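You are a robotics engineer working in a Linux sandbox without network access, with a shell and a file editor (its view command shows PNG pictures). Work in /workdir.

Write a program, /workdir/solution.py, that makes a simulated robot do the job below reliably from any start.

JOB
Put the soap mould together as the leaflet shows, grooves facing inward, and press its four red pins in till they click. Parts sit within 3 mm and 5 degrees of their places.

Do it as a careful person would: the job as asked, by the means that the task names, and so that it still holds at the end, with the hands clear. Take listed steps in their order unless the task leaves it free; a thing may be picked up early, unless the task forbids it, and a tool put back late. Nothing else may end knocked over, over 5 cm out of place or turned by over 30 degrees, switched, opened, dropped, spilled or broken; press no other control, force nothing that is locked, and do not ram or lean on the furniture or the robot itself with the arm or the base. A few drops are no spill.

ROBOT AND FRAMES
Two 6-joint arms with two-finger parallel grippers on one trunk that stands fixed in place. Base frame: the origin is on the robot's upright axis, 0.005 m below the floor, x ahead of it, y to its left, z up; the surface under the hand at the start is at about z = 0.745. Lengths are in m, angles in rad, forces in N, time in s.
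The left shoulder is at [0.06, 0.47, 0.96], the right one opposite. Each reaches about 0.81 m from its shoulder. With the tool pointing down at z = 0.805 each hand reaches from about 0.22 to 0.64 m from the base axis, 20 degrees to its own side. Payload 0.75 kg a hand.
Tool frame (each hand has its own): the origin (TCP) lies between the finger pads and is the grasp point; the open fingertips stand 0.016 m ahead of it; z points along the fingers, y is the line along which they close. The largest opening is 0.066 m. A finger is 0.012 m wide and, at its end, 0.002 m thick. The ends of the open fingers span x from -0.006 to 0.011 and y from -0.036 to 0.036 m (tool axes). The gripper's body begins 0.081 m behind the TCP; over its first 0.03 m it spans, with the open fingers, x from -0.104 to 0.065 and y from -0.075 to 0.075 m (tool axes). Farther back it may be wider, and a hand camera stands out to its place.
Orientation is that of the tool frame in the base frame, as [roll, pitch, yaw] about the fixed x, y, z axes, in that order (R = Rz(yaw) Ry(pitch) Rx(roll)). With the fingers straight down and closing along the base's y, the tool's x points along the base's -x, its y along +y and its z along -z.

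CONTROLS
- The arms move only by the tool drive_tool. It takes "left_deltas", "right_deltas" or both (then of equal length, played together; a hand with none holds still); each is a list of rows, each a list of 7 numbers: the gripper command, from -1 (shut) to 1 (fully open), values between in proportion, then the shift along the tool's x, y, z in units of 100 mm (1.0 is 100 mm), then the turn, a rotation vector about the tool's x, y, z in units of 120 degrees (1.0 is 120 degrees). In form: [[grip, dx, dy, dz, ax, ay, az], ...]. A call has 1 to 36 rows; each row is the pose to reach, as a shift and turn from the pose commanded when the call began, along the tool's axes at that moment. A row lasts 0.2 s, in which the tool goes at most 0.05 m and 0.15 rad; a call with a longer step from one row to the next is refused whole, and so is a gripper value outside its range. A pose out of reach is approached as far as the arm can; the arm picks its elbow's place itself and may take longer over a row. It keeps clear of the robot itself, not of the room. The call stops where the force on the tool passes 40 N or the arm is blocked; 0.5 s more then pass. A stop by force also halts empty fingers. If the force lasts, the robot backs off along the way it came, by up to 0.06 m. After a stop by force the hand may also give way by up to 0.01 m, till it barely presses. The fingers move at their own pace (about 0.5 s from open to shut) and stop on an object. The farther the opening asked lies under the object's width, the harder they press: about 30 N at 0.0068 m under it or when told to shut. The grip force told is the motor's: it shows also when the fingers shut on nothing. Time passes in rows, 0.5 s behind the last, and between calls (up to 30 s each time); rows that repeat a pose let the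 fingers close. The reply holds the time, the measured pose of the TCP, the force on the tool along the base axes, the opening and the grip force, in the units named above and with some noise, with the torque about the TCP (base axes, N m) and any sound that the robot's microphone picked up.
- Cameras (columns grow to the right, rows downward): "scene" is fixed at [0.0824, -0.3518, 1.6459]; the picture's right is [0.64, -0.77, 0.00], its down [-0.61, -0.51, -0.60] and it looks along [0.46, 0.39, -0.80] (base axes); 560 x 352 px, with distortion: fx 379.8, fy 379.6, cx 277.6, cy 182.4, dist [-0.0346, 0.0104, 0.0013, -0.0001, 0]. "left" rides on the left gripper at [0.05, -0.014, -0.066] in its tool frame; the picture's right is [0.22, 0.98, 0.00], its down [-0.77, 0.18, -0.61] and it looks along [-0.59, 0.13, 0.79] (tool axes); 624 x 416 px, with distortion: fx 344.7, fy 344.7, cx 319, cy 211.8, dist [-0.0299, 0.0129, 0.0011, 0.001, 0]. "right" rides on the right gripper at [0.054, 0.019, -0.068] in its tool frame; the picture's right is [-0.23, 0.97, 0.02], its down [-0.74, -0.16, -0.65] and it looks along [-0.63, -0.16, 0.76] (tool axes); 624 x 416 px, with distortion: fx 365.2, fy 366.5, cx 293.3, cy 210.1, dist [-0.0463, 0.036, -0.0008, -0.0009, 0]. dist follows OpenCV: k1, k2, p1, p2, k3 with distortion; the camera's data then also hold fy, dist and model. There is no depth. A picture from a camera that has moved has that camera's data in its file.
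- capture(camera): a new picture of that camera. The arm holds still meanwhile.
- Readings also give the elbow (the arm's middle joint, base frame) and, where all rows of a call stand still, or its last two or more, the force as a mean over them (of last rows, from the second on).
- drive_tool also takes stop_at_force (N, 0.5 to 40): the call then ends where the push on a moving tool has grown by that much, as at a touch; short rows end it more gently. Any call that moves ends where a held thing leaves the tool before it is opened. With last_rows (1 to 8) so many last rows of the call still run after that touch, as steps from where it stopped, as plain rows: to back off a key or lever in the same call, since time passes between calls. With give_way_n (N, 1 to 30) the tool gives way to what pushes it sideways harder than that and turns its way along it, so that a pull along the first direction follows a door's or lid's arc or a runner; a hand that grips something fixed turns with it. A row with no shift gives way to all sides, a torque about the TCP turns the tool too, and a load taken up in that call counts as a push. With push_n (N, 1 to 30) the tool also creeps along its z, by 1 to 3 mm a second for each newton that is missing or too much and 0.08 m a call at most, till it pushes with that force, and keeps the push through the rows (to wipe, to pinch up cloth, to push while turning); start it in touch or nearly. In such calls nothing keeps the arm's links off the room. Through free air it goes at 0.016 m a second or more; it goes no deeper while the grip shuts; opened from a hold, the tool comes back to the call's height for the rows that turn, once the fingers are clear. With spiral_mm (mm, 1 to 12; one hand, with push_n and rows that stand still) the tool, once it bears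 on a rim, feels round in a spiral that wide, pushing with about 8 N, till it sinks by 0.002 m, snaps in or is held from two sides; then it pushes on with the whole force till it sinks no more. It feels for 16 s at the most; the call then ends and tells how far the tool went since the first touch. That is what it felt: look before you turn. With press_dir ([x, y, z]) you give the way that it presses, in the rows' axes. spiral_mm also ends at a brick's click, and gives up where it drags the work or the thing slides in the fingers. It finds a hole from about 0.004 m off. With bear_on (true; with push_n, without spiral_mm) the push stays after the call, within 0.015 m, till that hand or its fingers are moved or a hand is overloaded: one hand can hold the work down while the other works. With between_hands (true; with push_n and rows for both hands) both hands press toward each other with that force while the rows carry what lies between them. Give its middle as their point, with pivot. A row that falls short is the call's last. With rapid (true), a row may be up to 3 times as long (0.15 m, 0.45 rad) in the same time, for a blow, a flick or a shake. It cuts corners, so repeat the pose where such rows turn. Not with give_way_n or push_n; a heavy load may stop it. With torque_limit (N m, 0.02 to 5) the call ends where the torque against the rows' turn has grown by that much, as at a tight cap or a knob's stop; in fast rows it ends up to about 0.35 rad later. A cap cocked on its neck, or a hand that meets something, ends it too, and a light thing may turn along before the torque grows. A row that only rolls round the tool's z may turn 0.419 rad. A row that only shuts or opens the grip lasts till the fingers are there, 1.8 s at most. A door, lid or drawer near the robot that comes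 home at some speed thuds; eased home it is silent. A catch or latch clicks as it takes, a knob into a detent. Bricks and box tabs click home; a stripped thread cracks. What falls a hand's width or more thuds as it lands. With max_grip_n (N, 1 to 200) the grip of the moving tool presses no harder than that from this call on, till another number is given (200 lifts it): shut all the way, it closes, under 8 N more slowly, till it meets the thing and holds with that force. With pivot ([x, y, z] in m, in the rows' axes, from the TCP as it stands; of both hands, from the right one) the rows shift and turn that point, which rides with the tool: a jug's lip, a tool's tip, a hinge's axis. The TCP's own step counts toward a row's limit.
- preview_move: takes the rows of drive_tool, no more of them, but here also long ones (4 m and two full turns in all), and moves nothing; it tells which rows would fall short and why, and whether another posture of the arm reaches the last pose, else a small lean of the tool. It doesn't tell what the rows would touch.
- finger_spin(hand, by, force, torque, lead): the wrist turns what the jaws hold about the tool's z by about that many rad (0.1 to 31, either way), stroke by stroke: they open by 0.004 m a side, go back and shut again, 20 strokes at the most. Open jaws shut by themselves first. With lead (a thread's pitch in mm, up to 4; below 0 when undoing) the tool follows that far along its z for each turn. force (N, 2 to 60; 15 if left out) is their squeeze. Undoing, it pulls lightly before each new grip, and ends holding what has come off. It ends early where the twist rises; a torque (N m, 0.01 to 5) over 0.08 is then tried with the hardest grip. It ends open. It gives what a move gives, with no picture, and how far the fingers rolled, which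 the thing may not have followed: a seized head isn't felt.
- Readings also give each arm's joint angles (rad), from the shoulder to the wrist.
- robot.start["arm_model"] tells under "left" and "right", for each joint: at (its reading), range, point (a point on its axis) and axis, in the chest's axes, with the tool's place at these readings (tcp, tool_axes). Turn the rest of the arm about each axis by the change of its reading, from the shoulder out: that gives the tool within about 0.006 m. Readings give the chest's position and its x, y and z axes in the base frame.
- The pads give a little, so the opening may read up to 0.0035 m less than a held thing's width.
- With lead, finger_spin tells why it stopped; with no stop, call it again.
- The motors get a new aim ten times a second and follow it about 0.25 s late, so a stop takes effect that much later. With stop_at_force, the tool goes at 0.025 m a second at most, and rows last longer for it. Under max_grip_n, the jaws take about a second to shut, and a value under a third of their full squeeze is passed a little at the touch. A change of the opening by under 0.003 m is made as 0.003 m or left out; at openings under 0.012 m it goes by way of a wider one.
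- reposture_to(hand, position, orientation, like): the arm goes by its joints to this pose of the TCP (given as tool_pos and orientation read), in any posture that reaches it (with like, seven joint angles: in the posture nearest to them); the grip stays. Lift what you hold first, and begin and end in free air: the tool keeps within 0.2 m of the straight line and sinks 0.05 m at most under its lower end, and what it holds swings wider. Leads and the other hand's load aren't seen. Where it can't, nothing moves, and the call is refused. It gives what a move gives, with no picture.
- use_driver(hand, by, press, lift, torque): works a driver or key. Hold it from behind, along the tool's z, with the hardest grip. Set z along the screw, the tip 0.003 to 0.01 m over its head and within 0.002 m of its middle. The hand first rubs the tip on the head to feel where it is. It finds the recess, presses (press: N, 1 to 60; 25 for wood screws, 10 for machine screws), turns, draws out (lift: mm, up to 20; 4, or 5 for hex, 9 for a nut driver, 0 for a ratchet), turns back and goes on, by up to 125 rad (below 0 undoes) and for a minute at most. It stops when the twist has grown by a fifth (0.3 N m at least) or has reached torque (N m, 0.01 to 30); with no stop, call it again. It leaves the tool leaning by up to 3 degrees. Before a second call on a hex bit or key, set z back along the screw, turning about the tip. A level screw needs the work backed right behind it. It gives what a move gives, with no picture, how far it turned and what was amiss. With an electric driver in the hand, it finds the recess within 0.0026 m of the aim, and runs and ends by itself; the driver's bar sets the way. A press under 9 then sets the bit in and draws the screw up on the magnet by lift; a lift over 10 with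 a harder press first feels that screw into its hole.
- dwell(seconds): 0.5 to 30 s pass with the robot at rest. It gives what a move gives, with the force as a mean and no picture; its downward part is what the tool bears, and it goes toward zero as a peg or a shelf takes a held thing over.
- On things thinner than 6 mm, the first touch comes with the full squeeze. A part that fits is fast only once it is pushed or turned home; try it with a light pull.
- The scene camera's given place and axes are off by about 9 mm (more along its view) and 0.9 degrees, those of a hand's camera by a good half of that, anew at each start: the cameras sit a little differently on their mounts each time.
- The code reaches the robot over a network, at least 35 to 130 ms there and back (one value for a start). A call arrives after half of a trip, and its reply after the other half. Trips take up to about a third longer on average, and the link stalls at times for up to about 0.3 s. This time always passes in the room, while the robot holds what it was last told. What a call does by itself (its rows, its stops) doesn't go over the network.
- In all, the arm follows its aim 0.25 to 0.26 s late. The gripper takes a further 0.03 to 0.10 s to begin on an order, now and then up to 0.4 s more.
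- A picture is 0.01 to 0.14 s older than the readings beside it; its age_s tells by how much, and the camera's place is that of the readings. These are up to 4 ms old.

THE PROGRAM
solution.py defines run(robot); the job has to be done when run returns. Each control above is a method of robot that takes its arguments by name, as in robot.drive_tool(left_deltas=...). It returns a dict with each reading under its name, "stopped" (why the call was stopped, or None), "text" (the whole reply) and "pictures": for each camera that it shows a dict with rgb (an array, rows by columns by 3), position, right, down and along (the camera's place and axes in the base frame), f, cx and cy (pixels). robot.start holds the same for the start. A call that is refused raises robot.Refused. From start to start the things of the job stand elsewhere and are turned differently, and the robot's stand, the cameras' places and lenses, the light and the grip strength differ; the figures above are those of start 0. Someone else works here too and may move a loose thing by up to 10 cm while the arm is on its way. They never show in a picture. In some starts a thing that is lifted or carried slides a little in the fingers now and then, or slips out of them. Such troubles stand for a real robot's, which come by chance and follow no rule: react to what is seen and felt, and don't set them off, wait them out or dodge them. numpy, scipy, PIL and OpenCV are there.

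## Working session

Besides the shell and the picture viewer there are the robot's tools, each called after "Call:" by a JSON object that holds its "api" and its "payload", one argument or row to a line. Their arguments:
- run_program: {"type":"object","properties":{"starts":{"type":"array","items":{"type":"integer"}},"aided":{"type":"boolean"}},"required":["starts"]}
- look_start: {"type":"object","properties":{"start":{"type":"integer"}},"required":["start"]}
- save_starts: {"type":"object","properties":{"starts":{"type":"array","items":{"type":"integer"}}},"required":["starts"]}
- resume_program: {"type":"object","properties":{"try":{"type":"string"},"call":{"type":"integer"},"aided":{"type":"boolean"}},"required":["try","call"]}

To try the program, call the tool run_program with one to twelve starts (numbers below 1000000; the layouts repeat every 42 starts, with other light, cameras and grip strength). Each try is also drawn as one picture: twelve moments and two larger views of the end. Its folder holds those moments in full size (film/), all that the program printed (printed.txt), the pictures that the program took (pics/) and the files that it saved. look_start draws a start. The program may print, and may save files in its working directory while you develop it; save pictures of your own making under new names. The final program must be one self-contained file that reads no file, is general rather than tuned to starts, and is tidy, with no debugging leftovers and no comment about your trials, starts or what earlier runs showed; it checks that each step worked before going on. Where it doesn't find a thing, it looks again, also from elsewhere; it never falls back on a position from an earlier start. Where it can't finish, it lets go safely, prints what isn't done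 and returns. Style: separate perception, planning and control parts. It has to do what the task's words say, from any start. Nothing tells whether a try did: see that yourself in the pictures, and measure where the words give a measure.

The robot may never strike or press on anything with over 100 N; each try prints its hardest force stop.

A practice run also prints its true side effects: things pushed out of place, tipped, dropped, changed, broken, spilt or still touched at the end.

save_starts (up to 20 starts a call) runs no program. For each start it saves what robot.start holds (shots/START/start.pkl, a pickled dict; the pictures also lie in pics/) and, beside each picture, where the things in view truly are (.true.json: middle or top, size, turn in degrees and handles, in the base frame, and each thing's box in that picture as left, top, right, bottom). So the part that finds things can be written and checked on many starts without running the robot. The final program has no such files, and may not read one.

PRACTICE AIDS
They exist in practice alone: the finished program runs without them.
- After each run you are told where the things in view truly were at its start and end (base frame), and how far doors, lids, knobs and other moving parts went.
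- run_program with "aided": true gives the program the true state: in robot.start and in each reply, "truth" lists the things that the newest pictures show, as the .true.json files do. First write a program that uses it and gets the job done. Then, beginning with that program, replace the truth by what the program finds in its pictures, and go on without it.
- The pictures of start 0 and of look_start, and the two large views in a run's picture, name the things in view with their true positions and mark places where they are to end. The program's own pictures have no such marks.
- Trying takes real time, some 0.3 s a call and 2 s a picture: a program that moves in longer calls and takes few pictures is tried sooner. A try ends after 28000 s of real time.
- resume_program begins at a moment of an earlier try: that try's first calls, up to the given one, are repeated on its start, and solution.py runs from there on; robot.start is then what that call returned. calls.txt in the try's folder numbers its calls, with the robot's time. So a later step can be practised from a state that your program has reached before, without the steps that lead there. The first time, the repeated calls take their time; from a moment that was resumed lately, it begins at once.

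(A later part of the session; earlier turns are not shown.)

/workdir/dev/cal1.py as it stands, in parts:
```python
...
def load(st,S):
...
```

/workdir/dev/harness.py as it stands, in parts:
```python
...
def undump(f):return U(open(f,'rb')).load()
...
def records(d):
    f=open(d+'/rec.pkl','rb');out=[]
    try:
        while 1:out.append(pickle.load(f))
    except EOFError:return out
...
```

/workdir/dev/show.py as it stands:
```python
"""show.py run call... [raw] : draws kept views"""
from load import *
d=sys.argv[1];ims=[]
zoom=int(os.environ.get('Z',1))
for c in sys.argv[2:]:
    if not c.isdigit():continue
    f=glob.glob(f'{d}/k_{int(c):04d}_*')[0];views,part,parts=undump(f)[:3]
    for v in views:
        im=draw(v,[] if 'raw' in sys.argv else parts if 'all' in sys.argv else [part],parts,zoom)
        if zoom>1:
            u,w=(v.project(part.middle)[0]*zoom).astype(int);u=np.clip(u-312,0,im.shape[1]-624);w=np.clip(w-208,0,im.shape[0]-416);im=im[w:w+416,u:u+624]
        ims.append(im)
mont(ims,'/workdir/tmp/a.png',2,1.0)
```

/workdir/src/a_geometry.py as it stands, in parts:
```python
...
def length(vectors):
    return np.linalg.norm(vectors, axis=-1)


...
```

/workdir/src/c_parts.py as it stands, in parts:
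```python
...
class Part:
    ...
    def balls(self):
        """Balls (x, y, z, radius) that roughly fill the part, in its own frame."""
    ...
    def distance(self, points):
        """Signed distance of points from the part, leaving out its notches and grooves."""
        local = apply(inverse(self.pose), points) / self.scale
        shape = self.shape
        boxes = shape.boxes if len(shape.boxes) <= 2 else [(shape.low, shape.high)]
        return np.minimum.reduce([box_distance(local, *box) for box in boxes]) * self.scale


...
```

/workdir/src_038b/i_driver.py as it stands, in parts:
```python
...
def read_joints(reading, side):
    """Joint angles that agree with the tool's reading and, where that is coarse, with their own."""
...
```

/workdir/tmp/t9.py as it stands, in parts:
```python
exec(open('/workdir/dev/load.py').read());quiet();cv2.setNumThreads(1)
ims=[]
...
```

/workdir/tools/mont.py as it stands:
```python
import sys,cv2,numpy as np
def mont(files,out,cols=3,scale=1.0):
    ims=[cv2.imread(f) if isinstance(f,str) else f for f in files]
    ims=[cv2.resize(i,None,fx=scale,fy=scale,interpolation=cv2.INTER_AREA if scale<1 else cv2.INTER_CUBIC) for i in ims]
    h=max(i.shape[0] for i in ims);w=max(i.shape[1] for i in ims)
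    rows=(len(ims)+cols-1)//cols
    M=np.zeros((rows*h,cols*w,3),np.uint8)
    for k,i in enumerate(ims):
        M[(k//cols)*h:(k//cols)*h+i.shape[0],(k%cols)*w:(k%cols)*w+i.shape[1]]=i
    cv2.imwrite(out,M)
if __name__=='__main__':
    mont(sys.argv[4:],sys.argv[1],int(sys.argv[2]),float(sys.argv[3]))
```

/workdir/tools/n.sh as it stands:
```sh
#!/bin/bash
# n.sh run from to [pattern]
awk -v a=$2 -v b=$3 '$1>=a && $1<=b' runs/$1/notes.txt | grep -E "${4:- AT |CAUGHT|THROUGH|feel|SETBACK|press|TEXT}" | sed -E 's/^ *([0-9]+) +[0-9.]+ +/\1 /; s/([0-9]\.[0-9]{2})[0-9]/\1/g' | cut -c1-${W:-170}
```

```bash
cd /workdir && export OPENBLAS_NUM_THREADS=1 && cat > dev/moves.py <<'E'
# moves.py run name [from to]: when the true places of things of a name changed
exec(open('/workdir/dev/load.py').read())
seen=[];a,b=(int(sys.argv[3]),int(sys.argv[4])) if len(sys.argv)>3 else (0,1e9)
for c,n,kw,r in records('runs/'+sys.argv[1]):
    for t in r.get('truth') or []:
        if sys.argv[2] in t['name'] and all(length(np.subtract(t['centre'],s))>.003 for s in seen):
            seen.append(t['centre'])
            if a<=c<=b:print(c,t['name'],t['centre'],t['yaw'])
E
python dev/moves.py 039_start154 "long mould" 200 500; W=170 tools/n.sh 039_start154 250 295 "ROUTE|mould|PLACED|follow|TEXT"; cd dev; python show.py ../runs/039_start154 295 308 all
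```

```text
203 long mould wall [0.52, -0.029, 0.793] 84.0
204 long mould wall [0.518, -0.03, 0.788] 84.0
205 long mould wall [0.517, -0.031, 0.781] 84.0
206 long mould wall [0.518, -0.03, 0.778] 85.0
209 long mould wall [0.518, -0.03, 0.775] 85.0
210 long mould wall [0.519, -0.029, 0.771] 85.0
223 long mould wall [0.516, -0.028, 0.777] 84.0
225 long mould wall [0.518, -0.03, 0.81] 84.0
226 long mould wall [0.517, -0.029, 0.797] 84.0
229 long mould wall [0.517, -0.029, 0.792] 84.0
231 long mould wall [0.519, -0.029, 0.782] 85.0
239 long mould wall [0.52, -0.028, 0.777] 84.0
266 long mould wall [0.527, 0.187, 0.818] -4.0
267 long mould wall [0.365, -0.01, 0.849] -95.0
271 long mould wall [0.358, -0.015, 0.809] -95.0
272 long mould wall [0.354, -0.013, 0.796] -96.0
275 long mould wall [0.357, -0.015, 0.794] -96.0
276 long mould wall [0.357, -0.013, 0.789] -96.0
277 long mould wall [0.357, -0.013, 0.784] -95.0
278 long mould wall [0.357, -0.013, 0.78] -95.0
281 long mould wall [0.357, -0.013, 0.776] -95.0
282 long mould wall [0.356, -0.012, 0.77] -95.0
283 long mould wall [0.536, 0.08, 0.771] 87.0
284 long mould wall [0.542, 0.104, 0.77] 87.0
285 long mould wall [0.544, 0.115, 0.769] 88.0
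286 long mould wall [0.546, 0.129, 0.767] 90.0
334 long mould wall [0.544, 0.127, 0.769] 95.0
413 long mould wall [0.55, 0.131, 0.767] 101.0
426 long mould wall [0.551, 0.128, 0.767] 101.0
483 long mould wall [0.357, -0.015, 0.77] -96.0
253 mould [-0.0 -0.0 -0.0]
258 mould [-0.1 0.1 0.1] [-0.0 0.1 -0.0 -2.0]
258 PLACED long wall 0 True [-0.0 0.1 0.6 -0.0 -2.0 0.0 0.1 -0.8 0.3]
258 ROUTE 0.1 long wall pick L x0 z20 t-15d at [520.1 187.8]
260 follow long wall 1 0.75 [-0.4 -0.2 -0.0 0.2 -0.7 -0.9]
262 follow long wall 1 0.74 [0.3 0.2 -0.0 0.2 -1.2 -0.1]
266 ROUTE 0.0 long wall fit L 1
270 mould [-0.0 0.0 -0.8] [-0.0 0.4 -0.0 -2.0]
274 mould [-0.0 -0.0 0.1] [-0.3 0.6 -0.3 -1.8]
280 mould [0.0 0.1 0.1] [-0.2 0.7 -0.2 -1.8]
285 mould [0.0 0.1 -0.1] [-0.0 0.7 -0.1 -1.8]
290 mould [0.0 -0.0 -0.3] [-0.0 0.7 -0.1 -1.8]
295 mould [-0.1 -0.2 -0.5] [-0.2 0.7 -0.2 -1.8] [0.4 -1.1 0.4 0.5]
295 PLACED long wall 1 True [0.4 -1.1 0.5 0.4 0.5 0.2 0.5 -0.5 0.4]
295 ROUTE 0.0 short wall pick L x0 z20 t-0u at [527.4 387.2]
```

View /workdir/tmp/a.png

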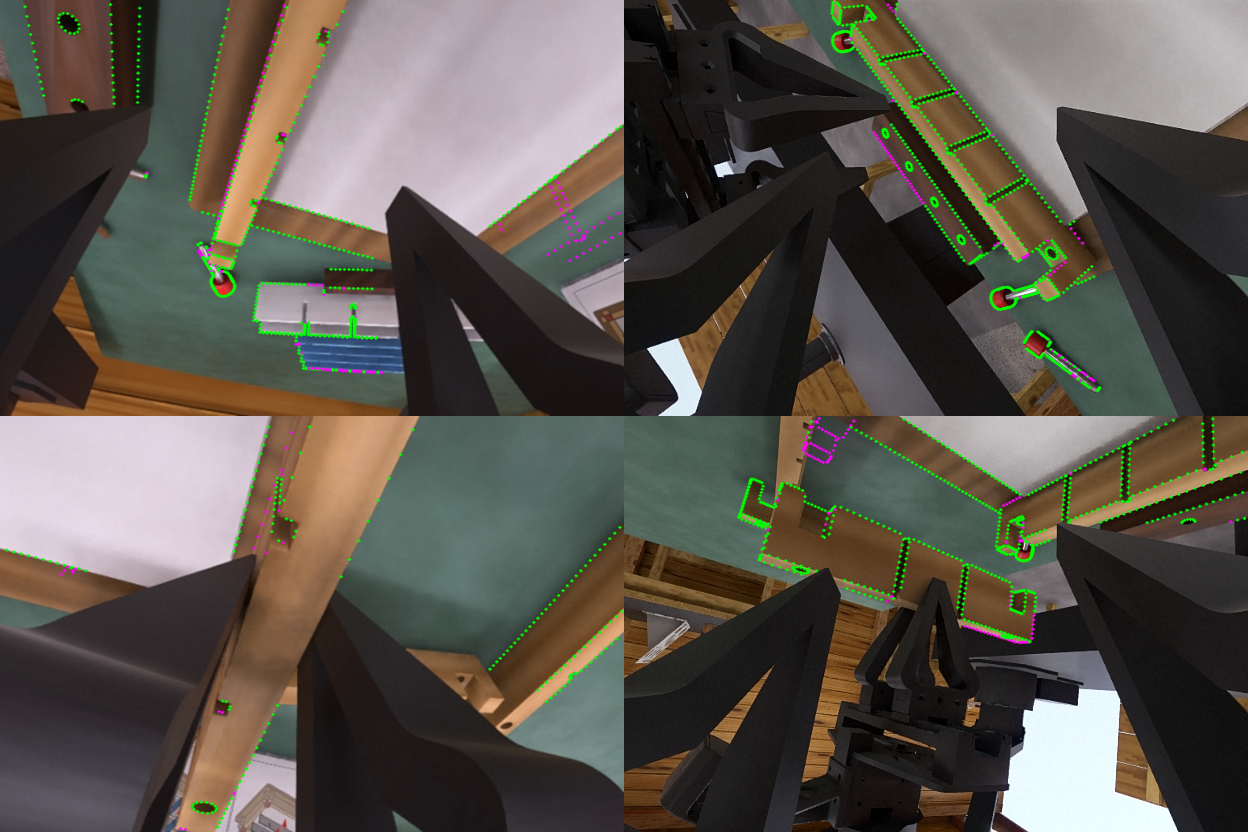

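```bash
cd /workdir && export OPENBLAS_NUM_THREADS=1 && cat > tmp/t10.py <<'E'
exec(open('/workdir/dev/load.py').read())
B=undump(glob.glob('runs/039_start154/ck_0270*')[0]).bench;w=[p for p in B.mould if p.kind=='long wall'][0]
for c,n,kw,r in records('runs/039_start154'):
    if 276<=c<=289:
        if n!='capture':
            for a in B.arms:a.joints=read_joints(r,a.side)
        print(c,n,r.get('time'),[(t['centre'],t['yaw']) for t in r.get('truth') or [] if t['name'] in('long mould wall','mould base') and t['centre'][0]>.4],[round(float((w.distance(a.balls()[0])-a.balls()[1]).min()),3) for a in B.arms])
E
python tmp/t10.py; sed -n '/^def plan_slide/,$p' src/h_*.py
```

```text
276 drive_tool 458.1 [([0.518, -0.029, 0.77], 84.0), ([0.438, -0.021, 0.743], -96.0)] [0.112, 0.057]
277 drive_tool 459.1 [([0.518, -0.029, 0.77], 84.0), ([0.438, -0.021, 0.743], -96.0)] [0.109, 0.057]
278 drive_tool 460.1 [([0.518, -0.029, 0.77], 84.0), ([0.438, -0.021, 0.743], -96.0)] [0.106, 0.057]
279 capture None [([0.518, -0.029, 0.77], 84.0), ([0.438, -0.021, 0.743], -96.0)] [0.106, 0.057]
280 capture None [([0.518, -0.029, 0.77], 84.0), ([0.438, -0.021, 0.743], -96.0)] [0.106, 0.057]
281 drive_tool 461.0 [([0.518, -0.029, 0.77], 84.0), ([0.438, -0.021, 0.743], -96.0)] [0.104, 0.057]
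282 drive_tool 462.0 [([0.518, -0.029, 0.77], 84.0), ([0.438, -0.021, 0.743], -96.0)] [0.1, 0.057]
283 drive_tool 462.9 [([0.536, 0.08, 0.771], 87.0), ([0.438, -0.022, 0.743], -96.0)] [0.099, 0.057]
284 capture None [([0.542, 0.104, 0.77], 87.0), ([0.438, -0.022, 0.743], -96.0)] [0.099, 0.057]
285 capture None [([0.544, 0.115, 0.769], 88.0), ([0.438, -0.022, 0.743], -96.0)] [0.099, 0.057]
286 drive_tool 464.1 [([0.546, 0.129, 0.767], 90.0), ([0.438, -0.022, 0.743], -96.0)] [0.098, 0.057]
287 drive_tool 464.9 [([0.546, 0.129, 0.767], 90.0), ([0.438, -0.022, 0.743], -96.0)] [0.098, 0.057]
288 drive_tool 465.6 [([0.546, 0.129, 0.767], 90.0), ([0.438, -0.022, 0.743], -96.0)] [0.098, 0.057]
289 capture None [([0.546, 0.129, 0.767], 90.0), ([0.438, -0.022, 0.743], -96.0)] [0.098, 0.057]
def plan_slide(bench):
    """If the block makes a pin hard to take: the arm, the block, a grasp and the motion to slide it by."""
    block = next((part for part in bench.loose if part.kind == "block"), None)
    near = [part for part in bench.loose if block and part.kind == "pin" and part.gap_to(block) < 0.05]
    before = np.minimum([easiest_pick(bench, pin) for pin in near], 99)
    if not (before > SLIDE_COST - 2 * bench.setbacks).any():
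        return None
    grasps, pose = grasps_of(block), block.pose
    picks = [pick_costs(bench, arm, block, grasps)[0] + grasps.costs for arm in bench.arms]
    for motion in block_slides(bench, block)[:40]:
        tools = motion @ pose @ grasps.poses
        costs = np.add(picks, [body_costs(bench, arm, tools, 0.008) for arm in bench.arms])
        costs += shortage(finger_room(bench, tools, grasps.widths + 0.008, [block]), 0.008, 0.002)
        if np.isfinite(costs.min()):
            block.pose = motion @ pose
            gain = sum(before - np.minimum([easiest_pick(bench, pin) for pin in near], 99))
            block.pose = pose
            note(" block slide", before, gain, (apply(motion, block.middle) - block.middle) / MM)  #DBG
            if gain > 1 / (1 + bench.setbacks):
                hand, k = np.unravel_index(costs.argmin(), costs.shape)
                return bench.arms[hand], block, grasps[k], motion
            if before.max() < 99:
                break
    return None
```

```bash
cd /workdir && sed -n '/^def plan_push/,/^def easiest_pick/p' src/h_*.py
```

```text
def plan_push(bench, part, spots, step):
    """The arm, its pose and its opening to push a part by a step at the first spot that suits; or None."""
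    options = [touching_poses(bench, part, spot, unit(step), opening)
               for spot in spots for opening in (0, 0.045)]
    tools, openings, costs = map(np.concatenate, zip(*options))
    costs += np.repeat(np.arange(len(options)) // 2, [len(option[0]) for option in options]) ** 2 / 20
    lowest = lowest_tip(tools, openings) - bench.base.pose[2, 3] - BOARD[2] * MM
    costs += 0.8 * (openings > 0) + shortage(lowest, 0.005, -0.008)
    costs += np.abs(lowest) / 0.015  # lest the part tip over
    for way in (step, -STAND_OFF * unit(step)):
        tools, openings, costs = (each[np.isfinite(costs)] for each in (tools, openings, costs))
        costs += shortage(finger_room(bench, shift(*way) @ tools, openings, [part]), 0.006, 0.002)
    costs = np.array([costs + reach_costs(arm, tools, 0.06) + 0.2 * stretch_costs(arm, tools)
                      + body_costs(bench, arm, tools, 0.006) + bench.whim(len(tools)) for arm in bench.arms])
    if not np.isfinite(costs).any():
        return None
    hand, k = np.unravel_index(costs.argmin(), costs.shape)
    note(" push plan", costs.min(), hand, openings[k], part.pose[:3, :3].T @ tools[k, :3, 2], part.pose[:3, :3].T @ tools[k, :3, 1], apply(inverse(part.pose) @ tools[k], [0, openings[k] / 2, FINGERTIP]) / MM)  #DBG
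    return bench.arms[hand], tools[k], openings[k]


def helpful_pushes(bench, wall):
    """Pushes that may make a short wall drop home: their merit, part, spots, way and length."""
    mates = [part for part in bench.mould if part.kind == "long wall"]
    proper, actual = bench.crossings(wall.kind, wall.seat, (LAP, "long wall"))
    along, across, sunk = apply(inverse(wall.pose), actual).T / wall.scale / MM
    sides, lodged = np.sign(along), sunk < 3
    overhangs, misses = CORNER_Y - np.abs(along), bench.misses(wall) / MM
    splays = ((actual - proper) * unit(proper - proper.mean(0))).sum(1) / MM
    note(" STUCK", "overhang", overhangs, "across", across, "sunk", sunk, "splay", splays)  #DBG
    for k, (mate, side) in enumerate(zip(mates, sides)):
        if lodged.any():
            room = overhangs[k] + splays[k] + LINER_PLAY + NOTCH_PLAY
            end = [[side * wall.shape.high[0] / MM, 0, 18 + sunk[k] * 0.8]]
            yield min(side * (sides * overhangs)[lodged].mean(), room), wall, end, [-side, 0, 0], room
        if lodged[k]:
            room, end = splays[k] + LINER_PLAY, np.sign(apply(inverse(mate.pose), actual[k])[0])
            spots = grid(end * np.array([85, 55, 20, -20, 127]), [-WALL_THICKNESS / 2], (12, 34))
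            yield min(-overhangs[k], room), mate, spots, [0, 1, 0], room
        on_liner, inward = 2 < LAP - sunk[k] < 7, misses[int(side > 0), 1]
        if not lodged.any() and LAP - sunk[k] > 2:
            yield -0.5 * on_liner, wall, [[side * 62, 0, WALL_HEIGHT]], [0, 0, -1], 3
        for way in (-1, 1) if lodged[k] else (-1,) if on_liner else (1,) if inward < -4 else ():
            need = way * across[k] if lodged[k] else -way * (inward + 0.5)
            spots = grid(side * np.array([56, 100]), [-way * WALL_THICKNESS / 2], [12 if lodged[k] else 24])
            yield need - 0.5 * lodged.any(), wall, spots, [0, way, 0], max(need, 0.5)


def plan_coax(bench, wall):
    """The arm, its pose and opening, the part and the step of the push that is likeliest to help."""
    pushes = list(helpful_pushes(bench, wall))
    merits = [push[0] + 0.4 * wall.pushes * bench.dice.random() for push in pushes]
    for k in np.argsort(merits)[::-1]:
        _, part, spots, way, distance = pushes[k]
        step = apply(turn("z", yaw_of(part.pose)), way) * (distance + min(0.8 + 0.3 * wall.pushes, 2)) * MM
        note(" COAX", np.array(merits), part.kind, np.array(way), distance)  #DBG
        if plan := plan_push(bench, part, apply(part.pose, np.multiply(spots, MM * part.scale)), step):
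            return *plan, part, step
    raise Setback("the short wall is stuck")


def meeting_poses(bench, part):
    """Poses between the arms at which a part may change hands."""
    angles = grid(np.arange(0, 360, 30), (-90, -45, 0, 45, 90), np.arange(0, 360, 45)) * DEG
    angles = angles[(np.abs(angles[:, 1]) < 1) | (angles[:, 2] == 0)]
    attitudes = turn("z", angles[:, 0]) @ turn("y", angles[:, 1]) @ turn("x", angles[:, 2])
    places = shift(*grid([0.38], (-0.07, 0.07), [bench.table + 0.17]).T)
    return (places[:, None] @ attitudes @ shift(z=-part.size[2] / 2)).reshape(-1, 4, 4)


def meeting_costs(bench, arm, grasps, poses):
    """Costs (grasps x poses) of holding a part at meeting poses, and of drawing back from them."""
    hand, table = arm.hand_balls(0.04), np.empty((len(grasps.poses), len(poses)))
    for some in batches(len(table), 40):
        tools = poses @ grasps.poses[some, None]
        costs = np.where(tools[..., 2, 2] < 0.15, 1 + tools[..., 2, 2], np.inf)
        for back in (0, HOVER):
            left = np.isfinite(costs)
            costs[left] += shortage(joint_margin(arm.solve(tools[left] @ shift(z=-back))), 0.5, 0.2)
        left = np.isfinite(costs)
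        lowest = (apply(tools[left], hand[:, :3])[..., 2] - hand[:, 3]).min(1)
        costs[left] += shortage(lowest - bench.table, 0.12, 0.06)
        table[some] = costs
    return table


def hand_over_costs(bench, part, giver, given, taken):
    """Costs (given x taken grasps) of passing a part to the other hand."""
    def hands(arm, grasps, back):
        balls = np.array([arm.hand_balls(width + 0.014) for width in grasps.widths])
        return apply(grasps.poses @ shift(z=-back), balls[..., :3]), balls[0, :, 3]

    poses, taker = meeting_poses(bench, part), bench.other(giver)
    coming = [hands(taker, taken, back) for back in np.linspace(0, HOVER, 4)]
    waiting, radii = hands(giver, given, 0)
    gaps = np.min([[gap_between((centres, radii), balls) for centres in waiting] for balls in coming], 0)
    taking = meeting_costs(bench, taker, taken, poses)
    best = np.array([(giving + taking).min(1) for giving in meeting_costs(bench, giver, given, poses)])
    return HAND_OVER_COST + 2 * shortage(gaps, 0.03, 0.008) + 0.3 * best


def plan_meeting(bench, giver, grasp):
    """The pose at which the giver is to hold its load out for the other hand to take it by a grasp."""
    taker, poses = bench.other(giver), meeting_poses(bench, giver.load)
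    held = grasp_of(giver)
    costs = meeting_costs(bench, giver, held, poses)[0] + meeting_costs(bench, taker, grasp[None], poses)[0]
    giving, taking = giver.solve(poses @ held.poses), taker.solve(poses @ grasp.poses)
    costs += 0.15 * (travel(giver.joints, giving) + travel(taker.joints, taking)) + 0.5 * (1 - poses[:, 2, 2])
    for k in np.argsort(costs)[:np.isfinite(costs).sum()]:
        balls = giver.balls(giving[k]), taker.balls(taking[k], grasp.widths + 0.014)
        free = min(bench.clearance(*giver.balls(giving[k], loaded=True)), bench.clearance(*balls[1]))
        if gap_between(*balls) > 0.004 and free > ELBOW_ROOM:
            return poses[k]
    raise Setback("the hands find no place to meet")


def resting_places(bench, part):
    """Poses in which a part may be put down on a free part of the table, and their costs."""
    x, y, yaw = grid(np.arange(0.26, 0.68, 0.05), np.arange(-0.42, 0.6, 0.06), np.arange(0, 360, 30)).T
    poses, balls = shift(x, y, bench.table) @ turn("z", yaw * DEG), part.balls()
    if part.kind == "pin":
        poses = poses @ shift(z=PIN_RADIUS * MM) @ turn("y", PIN_SLOPE - np.pi / 2)
    gaps = bench.clearance(apply(poses, balls[:, :3]), balls[:, 3], table=False)
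    insets = bench.insets(part, poses)
    costs = 3 * shortage(gaps, 0.08, 0.025) + 3 * shortage(insets, 0.1, 0.04) + bench.whim(len(poses))
    best = np.argsort(costs)[:400]
    return poses[best], costs[best] + PUT_DOWN_COST


def table_costs(bench, arm, tools, widths):
    """Costs of holding a part by these tool poses while it rests on a free part of the table."""
    costs = 3 * shortage(lowest_tip(tools, widths + 0.008) - bench.table, 0.001, -0.003)
    costs += shortage(-tools[..., 2, 2], 0.7, 0.4)
    left = np.isfinite(costs)
    costs[left] += reach_costs(arm, tools[left], 0.1)
    return costs


def plan_put_down(bench, arm, poses, costs):
    """The cost and the tool's pose for putting its load down at the best of some resting places."""
    part, rolls = arm.load, np.arange(0, 360, 15 if arm.load.kind == "pin" else 90) * DEG
    if part.kind == "pin":
        variants, extra = turn("z", rolls), 0
    else:
        heights = np.abs(turn("x", rolls)[:, 2, :3]) @ part.size / 2
        variants = shift(z=heights) @ turn("x", rolls) @ shift(z=-heights[0])
        extra = 30 * (rolls != 0) + 60 * ("divider" in part.kind)
    tools = poses[:, None] @ variants @ inverse(arm.hold)
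    costs = costs[:, None] + extra + table_costs(bench, arm, tools, arm.opening)
    if (left := np.isfinite(costs)).any():
        costs[left] += body_costs(bench, arm, tools[left], 0.005)
    return costs.min(), tools.reshape(-1, 4, 4)[costs.argmin()]


def plan_lay_aside(bench, arm):
    """The tool's pose for putting down a load that is not wanted now."""
    cost, tool = plan_put_down(bench, arm, *resting_places(bench, arm.load))
    if not np.isfinite(cost):
        raise Setback(f"there is no room to put the {arm.load.kind} down")
    return tool


@dataclass
class Step:
    """The next thing to do with a part, and the cost of its whole route to a seat."""
    cost: float
    target: object  # a grasp, a pose of the tool or the index of a seat
    action: str
    arm: Arm
    part: Part


class Router:
    """Plans by which hands, grasps and halts on the table the parts of one kind go to their seats."""

    def __init__(self, bench, kind):
        self.bench, self.sample = bench, Part(kind, np.eye(4), bench.base.scale)
        self.grasps = {arm: usable_grasps(arm, self.sample) for arm in bench.arms}
        self.passes = {arm: hand_over_costs(bench, self.sample, arm, own, self.grasps[bench.other(arm)])
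                       for arm, own in self.grasps.items()}

    def onward(self, index, places, handling):
        """The costs of going on to a seat: from each hand's grasps, and from each resting place."""
        bench, held, own = self.bench, {}, {}
        for arm, grasps in self.grasps.items():
            own[arm] = grasps.costs + 2 * bench.whim(len(grasps.costs))
            held[arm] = own[arm] + place_costs(bench, arm, self.sample, index, grasps).min(0)
        for arm in bench.arms * 3:
            resting = places + np.min([(handling[each] + held[each]).min(1) for each in bench.arms], 0)
            passed = (self.passes[arm] + held[bench.other(arm)]).min(1)
            halted = np.inf if "divider" in self.sample.kind else (handling[arm] + resting[:, None]).min(0)
            held[arm] = np.minimum(held[arm], own[arm] + np.minimum(passed, halted))
        return held, resting

    def steps_in_hand(self, arm, index, held, poses, resting):
        bench, part, other = self.bench, arm.load, self.bench.other(arm)
        passed = hand_over_costs(bench, part, arm, grasp_of(arm), self.grasps[other])[0] + held[other]
        fitted = place_costs(bench, arm, part, index, grasp_of(arm), 0.03).min()
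        taken = self.grasps[other][passed.argmin()]
        return [Step(fitted + 2 * arm.failures ** 2, index, "fit", arm, part),
                Step(passed.min() + arm.failures ** 2, taken, "hand over", arm, part),
                Step(*plan_put_down(bench, arm, poses, resting), "put down", arm, part)]

    def next_step(self, seats):
        """Shares the parts out among the open seats, and gives the step to begin with."""
        bench, kind, table = self.bench, self.sample.kind, []
        poses, places = resting_places(bench, self.sample)
        handling = {arm: np.array([table_costs(bench, arm, pose @ own.poses, own.widths) for pose in poses])
                    for arm, own in self.grasps.items()}
        onward = [self.onward(index, places, handling) for index in seats]
        for arm in [arm for arm in bench.arms if arm.load]:
            table.append([self.steps_in_hand(arm, index, held, poses, resting)
                          for index, (held, resting) in zip(seats, onward)])
        for part in [part for part in bench.loose if part.kind == kind]:
            picks = {arm: pick_costs(bench, arm, part, grasps).min(0) for arm, grasps in self.grasps.items()}
            totals = [{arm: picks[arm] + held[arm] for arm in picks} for held, _ in onward]
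            table.append([[Step(costs.min(), self.grasps[arm][costs.argmin()], "pick", arm, part)
                           for arm, costs in total.items()] for total in totals])
        table = [[min(steps, key=lambda step: step.cost) for steps in row] for row in table]
        costs = np.reshape([[min(step.cost, 999) for step in row] for row in table], (-1, len(seats)))
        note(" costs", costs)  #DBG
        weights = np.c_[[1.0 if row[0].action == "pick" else 1.3 for row in table]]
        options = [(table[j][k], k) for j, k in zip(*linear_sum_assignment(weights * costs))
                   if costs[j, k] < 999]
        step = min(options, key=lambda option: self.rank(*option))[0] if options else None
        if not step or step.action == "pick" and any(arm.load for arm in bench.arms):
            raise Setback(f"there is no way to put in a {kind}")
        return step

    def rank(self, step, order):
        """What is in a hand goes first, then what lies in the way; of long parts, the far one first."""
        far_first = order * ("long" in step.part.kind)
        return step.action == "pick", step.part not in self.bench.strays, far_first, step.cost


# ==================================================================================================
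# Planning: making room, by drawing the base a little nearer or sliding the block off a pin
# ==================================================================================================

DRAW_COST, SLIDE_COST = 3.0, 3.0
LEEWAY = 0.038  # how far either may end from where it stood
FRICTION_RADIUS = 0.15  # the distance from the base's middle at which the table's friction acts


def far_side_cost(bench):
    wall = Part("long wall", np.eye(4), bench.base.scale)
    usable = [(arm, usable_grasps(arm, wall)) for arm in bench.arms]
    return min((place_costs(bench, arm, wall, 0, own) + own.costs).min() for arm, own in usable)


def drawn(base, hook, distance):
    """The base's pose after a point on it has been drawn some way toward the robot."""
    lever = np.array([-hook[1], hook[0]]) / FRICTION_RADIUS
    slide = np.linalg.solve(np.eye(2) + np.outer(lever, lever), [0, -distance])
    return base.pose @ shift(*slide) @ turn("z", lever @ slide / FRICTION_RADIUS)


def plan_hook(bench, arm, hook):
    """The tool's pose, and its cost, with the shut fingertips on the board just behind the liner."""
    azimuth, tilt, roll = grid(np.arange(-90, 91, 15), np.arange(15, 60, 5), np.arange(0, 360, 15)).T * DEG
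    tools = turn("z", azimuth) @ turn("y", np.pi - tilt) @ turn("z", roll) @ shift(z=-FINGERTIP)
    tools = shift(*apply(bench.base.pose, hook + [0, 0.014, 0])) @ shift(z=-lowest_tip(tools, 0)) @ tools
    costs = reach_costs(arm, tools, 0.1) + body_costs(bench, arm, tools, 0.008)
    costs += 8 * (tools[:, :3, 2] @ bench.base.pose[:3, 1]) ** 2
    return tools[costs.argmin()], costs.min()


def plan_draw(bench):
    """The arm, its pose, the point on the liner's far edge and the distance to draw it; or None."""
    base, pose = bench.base, bench.base.pose
    best, least = None, far_side_cost(bench)
    gaps = np.array([part.gap_to(base) for part in bench.loose])
    note("far side", least)  #DBG
    for along in span(0.09, 0.03) if least > DRAW_COST else ():
        hook = np.array([along, LINER[1] / 2 * MM, BOARD[2] * MM]) * base.scale
        plans = [(*plan_hook(bench, arm, hook), arm) for arm in bench.arms]
        tool, strain, arm = min(plans, key=lambda plan: plan[1])
        for distance in np.arange(0.012, 0.06, 0.007):
            base.pose = drawn(base, hook, distance)
            stray = offset(base.pose, bench.homes["base"].pose)
            if length(stray[:2]) < LEEWAY and abs(stray[5]) < 20 * DEG:
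                crowding = np.minimum(gaps, 0.012) - [part.gap_to(base) for part in bench.loose]
                cost = DRAW_COST + 0.2 * strain + far_side_cost(bench)
                cost += (crowding.max(initial=0) / 0.008) ** 2
                if cost < least:
                    best, least = (arm, tool, hook, distance), cost
            base.pose = pose
    note("draw", least, *((best[0].side, best[1][:3, 2], best[2] / MM, best[3] / MM) if best else ()))  #DBG
    return best


def easiest_pick(bench, part):
```

```bash
cd /workdir; ls; wc -l src/*; cat src/f_*
```

```text
dev
pics
runs
shots
solution.py
src
src_029
src_035
src_036
src_038b
start0
tmp
tools
   118 src/a_geometry.py
   135 src/b_robot.py
   374 src/c_parts.py
   313 src/d_vision.py
   438 src/e_finding.py
   209 src/f_tracking.py
   182 src/g_planning.py
   556 src/h_routes.py
   236 src/i_driver.py
   444 src/j_skills.py
   193 src/k_job.py
  3198 total
# ==================================================================================================
# Perception: keeping track of the loose parts, the mould and the hands' loads
# ==================================================================================================

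POOR, FAIR, GOOD = 0.3, 0.36, 0.45  # qualities of a fit


def hold_basis(tool, part):
    """Turns twists about the fingertips, along the tool's axes, into twists of a held part."""
    axes, lever = tool[:3, :3], part.pose[:3, 3] - apply(tool, [0, 0, 0.01])
    return np.block([[axes, np.cross(axes.T, lever).T], [np.zeros((3, 3)), axes]])


def hold_spread(tool, part, looseness=1.0):
    """How unsure a held part's pose is: mostly along the pads, and a little by the arm's readings."""
    basis = hold_basis(tool, part) * looseness * [0.003, 0.0005, 0.003, 0.02, 0.06, 0.012]
    return basis @ basis.T + spread(0.3 * MM, 0.0015)


def pad_twists(tool, part, along, deep, pitch):
    """Twists of a part between the pads: all combinations of some steps along x and z and round y."""
    return grid(along, [0], deep, [0], pitch, [0]) @ hold_basis(tool, part).T


def slide_along(views, bench, part, covariance):
    """Moves a bar to where it fits best along its length, which its long edges alone don't tell."""
    pose, finds = part.pose, []
    twists = np.outer(span(0.009, 0.001), np.r_[pose[:3, 0], 0, 0, 0])
    for slide in span(0.045, 0.015):
        part.pose = pose @ shift(slide)
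        quality = try_pose(views, [part], bench.parts, covariance, twists)
        finds.append((quality - abs(slide) - 0.04 * bool(slide), part.pose))
    part.pose = max(finds, key=lambda find: find[0])[1]
    note("  slide", np.array([q for q, _ in finds]) * 100, length(part.pose[:3, 3] - pose[:3, 3]) / MM)  #DBG


def centred(hold):
    """A pin's hold, set right so that the pin lies midway between the pads and parallel to them."""
    head = hold @ shift(z=HEAD_MIDDLE * MM)
    twist = np.r_[0, -head[1, 3], 0, np.cross([0, head[1, 2], 0], head[:3, 2])]
    return nudge(head, twist) @ shift(z=-HEAD_MIDDLE * MM)


def swing_pin(views, bench, pin, tool):
    """Swings a held pin's point round its head to where both edges of the shaft show."""
    axis, closing = pin.pose[:3, 2], tool[:3, 1]
    swings = grid(span(0.16, 0.008), span(0.048, 0.008)) @ [closing, np.cross(axis, closing)]
    twists = np.c_[np.cross(axis, swings) * HEAD_MIDDLE * MM, swings]
    try_pose(views, [pin], bench.parts, hold_spread(tool, pin), twists)


def find_load(views, bench, arm, carried=False):
    """Searches for how the load lies between the fingers, first where it was, then ever more widely."""
    part, tool = arm.load, arm.tool()
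    if part.kind == "pin":
        arm.hold = centred(arm.hold)
        part.pose = tool @ arm.hold

    def attempt(x, z, pitch):
        part.pose = tool @ shift(x, 0, z + 0.01) @ turn("y", pitch) @ shift(z=-0.01) @ arm.hold
        twists = pad_twists(tool, part, span(0.007, 0.001), span(0.007, 0.001), span(0.09, 0.01))
        return try_pose(views, [part], bench.parts, hold_spread(tool, part), twists), part.pose

    quality, pose = try_pose(views, [part], bench.parts, hold_spread(tool, part)), part.pose
    first = quality  #DBG
    slips = grid(span(0.024 * carried, 0.012), span(0.012 * carried, 0.012), span(0.48, 0.16))
    for slip in slips[np.argsort(length(slips * [1, 1, 0.06]))]:
        if quality > GOOD and slip[:2 if part.kind == "pin" else 3].any():  # a pin's head fits at any slant
            continue
        found = attempt(*slip)
        if found[0] > (max(quality, POOR) + 0.06 if slip.any() else quality + 0.04):
            quality, pose = found
    note(" load", first, quality, offset(inverse(tool) @ pose @ inverse(arm.hold), np.eye(4)) * 1e3, arm.opening / MM)  #DBG
    if quality > POOR:
        part.pose = pose
        if part.kind == "pin":
            swing_pin(views, bench, part, tool)
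        elif carried:
            slide_along(views, bench, part, hold_spread(tool, part))
        arm.hold = inverse(tool) @ part.pose
    part.pose = tool @ arm.hold
    return quality > POOR


def follow(views, bench, parts, reach=0.008):
    """Looks for some resting parts near where they were; leaves them there if the fit is poor."""
    before = parts[0].pose
    lean = slot_lean(parts[0]) * (len(parts) == 1)
    along, across, yaw = span(reach, reach / 6), span(reach, reach / 8), span(6 * reach, reach)
    twists = sliding_twists(before, along, across, yaw, lean)
    quality = try_pose(views, parts, bench.parts, part_spread(parts[0]), twists)
    note("  follow", parts[0].kind, len(parts), quality, offset(parts[0].pose, before) * 1e3)  #DBG
    if quality < POOR:
        move_together(parts, before)
    return quality > POOR


def belied(views, bench, parts):
    """Whether some parts should show well in the views, but don't."""
    found, expected = Fit(trace_all(views, parts, bench.parts, 4), None).evidence(width=2.0)
    return expected > 40 and found < POOR * expected


def track_part(views, bench, part):
    """Fits a loose part and its neighbours anew; tells whether it is still about where it was."""
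    others, before = [other for other in bench.loose if other is not part], part.middle
    for holder in others:
        if holder.kind == "holder" and part.gap_to(holder) < -0.002:
            follow(views, bench, [part] + [other for other in others if other.gap_to(holder) < -0.002])
    for other in others:
        if part.gap_to(other) < 0.04:
            follow(views, bench, [other], 0.003)
    found = follow(views, bench, [part])
    if found and part.kind != "pin":
        slide_along(views, bench, part, part_spread(part))
    keep("part", views, part, bench.parts)  #DBG
    return found and length(part.middle - before) < 0.02


def find_seated(views, bench, part, least=FAIR):
    """Tells whether a part is at its seat, and finds how it lies there: maybe some way up, or askew."""
    if part.kind == "pin":
        ways = shift(z=np.arange(0, 0.05, 0.008))
    else:
        first, second = grid(*[[0] + [height * MM for height, _ in GATES[part.kind]]] * 2).T
        ways = shift(z=(first + second) / 2) @ turn("y", (first - second) / part.size[0])
    if part.kind == "short wall":  # down in its laps, it may have slid outward with the long walls
        first, second = grid(*[(0, -0.006, -0.012)] * 2)[1:].T
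        ways = np.r_[ways, shift(y=(first + second) / 2) @ turn("z", (first - second) / part.size[0])]
    twists = grid(span(0.003, 0.001), span(0.003, 0.001), span(0.004, 0.001), [0], [0], [0])
    views, before, finds = closest_views(views, part, 4) or views, part.pose, []
    covariance = flat_spread(1 * MM, 0.01, 2 * MM, 0.015)
    for part.pose in (before, *bench.seat_pose(part.kind, part.seat) @ ways):
        quality = try_pose(views, [part], bench.parts, covariance, twists)
        finds.append((quality - 0.04 * bool(finds), part.pose))
    quality, part.pose = max(finds, key=lambda find: find[0])
    note("  seated", part.kind, part.seat, np.array([q for q, _ in finds]) * 100)  #DBG
    if quality < least * (0.58 if part.kind == "long divider" else 1):  # white on white
        part.pose = before
        return False
    fit(views, bench.parts, [([part], covariance)], [other for other in bench.mould if other is not part])
    return True


def review_mould(views, bench):
    """Checks the parts in the mould, and looks for any more in the seats whose turn it is."""
    for part in bench.mould[:0:-1]:
        if find_seated(views, bench, part):
            bench.judge(part)
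        elif not part.checked or bench.is_free(part) and belied(views, bench, [part]):
            bench.parts.remove(part)
    for kind, index in bench.open_seats:
        part = Part(kind, bench.seat_pose(kind, index), bench.base.scale, index)
        vacant = all((other.kind, other.seat) != (kind, index) for other in bench.parts)
        if vacant and (kind, index) in bench.due_seats and find_seated(views, bench, part, GOOD):
            doubles = [other for other in bench.parts if other.kind == kind and part.gap_to(other) < 0]
            if all(other in bench.loose for other in doubles):
                bench.parts = [other for other in bench.parts if other not in doubles] + [part]
                bench.judge(part)


def find_mould(views, bench):
    """Finds the mould anew, wherever it may have been moved; tells whether that worked."""
    mould, rough, finds = bench.mould, find_base(views, bench.table), []
    for pose in [bench.base.pose] + ([rough.pose] if rough else []):
        move_together(mould, pose)
        twists = sliding_twists(pose, span(0.016, 0.002), span(0.016, 0.002), span(0.07, 0.01))
        finds.append((try_pose(views, mould, bench.parts, flat_spread(0.004, 0.02), twists), bench.base.pose))
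    quality, pose = max(finds, key=lambda find: find[0])
    move_together(mould, pose)
    note("mould", quality, pose[:3, 3] / MM, yaw_of(pose) / DEG)  #DBG
    return quality > POOR


def catch_up(views, bench, wall):
    """Follows an unpinned wall if it fits clearly better a little way off; gives how unsure its pose is."""
    before, slide = wall.pose, np.r_[wall.pose[:3, 0], 0, 0, 0] * MM
    play = flat_spread(0.3 * MM, 0.003) + np.outer(slide, slide)
    twists = sliding_twists(before, span(0.004, 0.001), span(0.003, 0.0005), span(0.024, 0.004))
    staying, wall.pose = try_pose(views, [wall], bench.parts, play), before
    if try_pose(views, [wall], bench.parts, play, twists) < staying + 0.07:
        wall.pose = before
    if belied(views, bench, [wall]):
        follow(views, bench, [wall])
    return play


def track_mould(views, bench, arm=None):
    """Fits the mould as a whole, then part by part together with an arm's load."""
    mould, pinned = bench.mould, sum(part.kind == "pin" and part.checked for part in bench.mould) > 1
    before = bench.base.pose  #DBG
    for part in mould[1:]:
        if pinned and part.checked:
            part.pose = bench.seat_pose(part.kind, part.seat)
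    if belied(views, bench, mould) and not follow(views, bench, mould):
        raise Setback("the mould is not where it was")
    fit(views, bench.parts, [(mould, flat_spread(0.4 * MM, 0.002))])
    groups = [([arm.load], hold_spread(arm.tool(), arm.load, 0.3))] if arm else []
    for part in mould[1:]:
        if not part.checked:
            groups.append(([part], spread(0.001, 0.01)))
        elif pinned or part.kind == "pin":
            groups.append(([part], flat_spread(0.15 * MM, 0.0015)))
        else:
            groups.append(([part], catch_up(views, bench, part)))
    fit(views, bench.parts, groups, [bench.base])
    note("  mould", offset(bench.base.pose, before)[[0, 1, 5]] * 1e3, *[bench.misses(p)[:2, :2] / MM for p in mould if "wall" in p.kind])  #DBG
    if arm:
        arm.hold = inverse(arm.tool()) @ arm.load.pose
```

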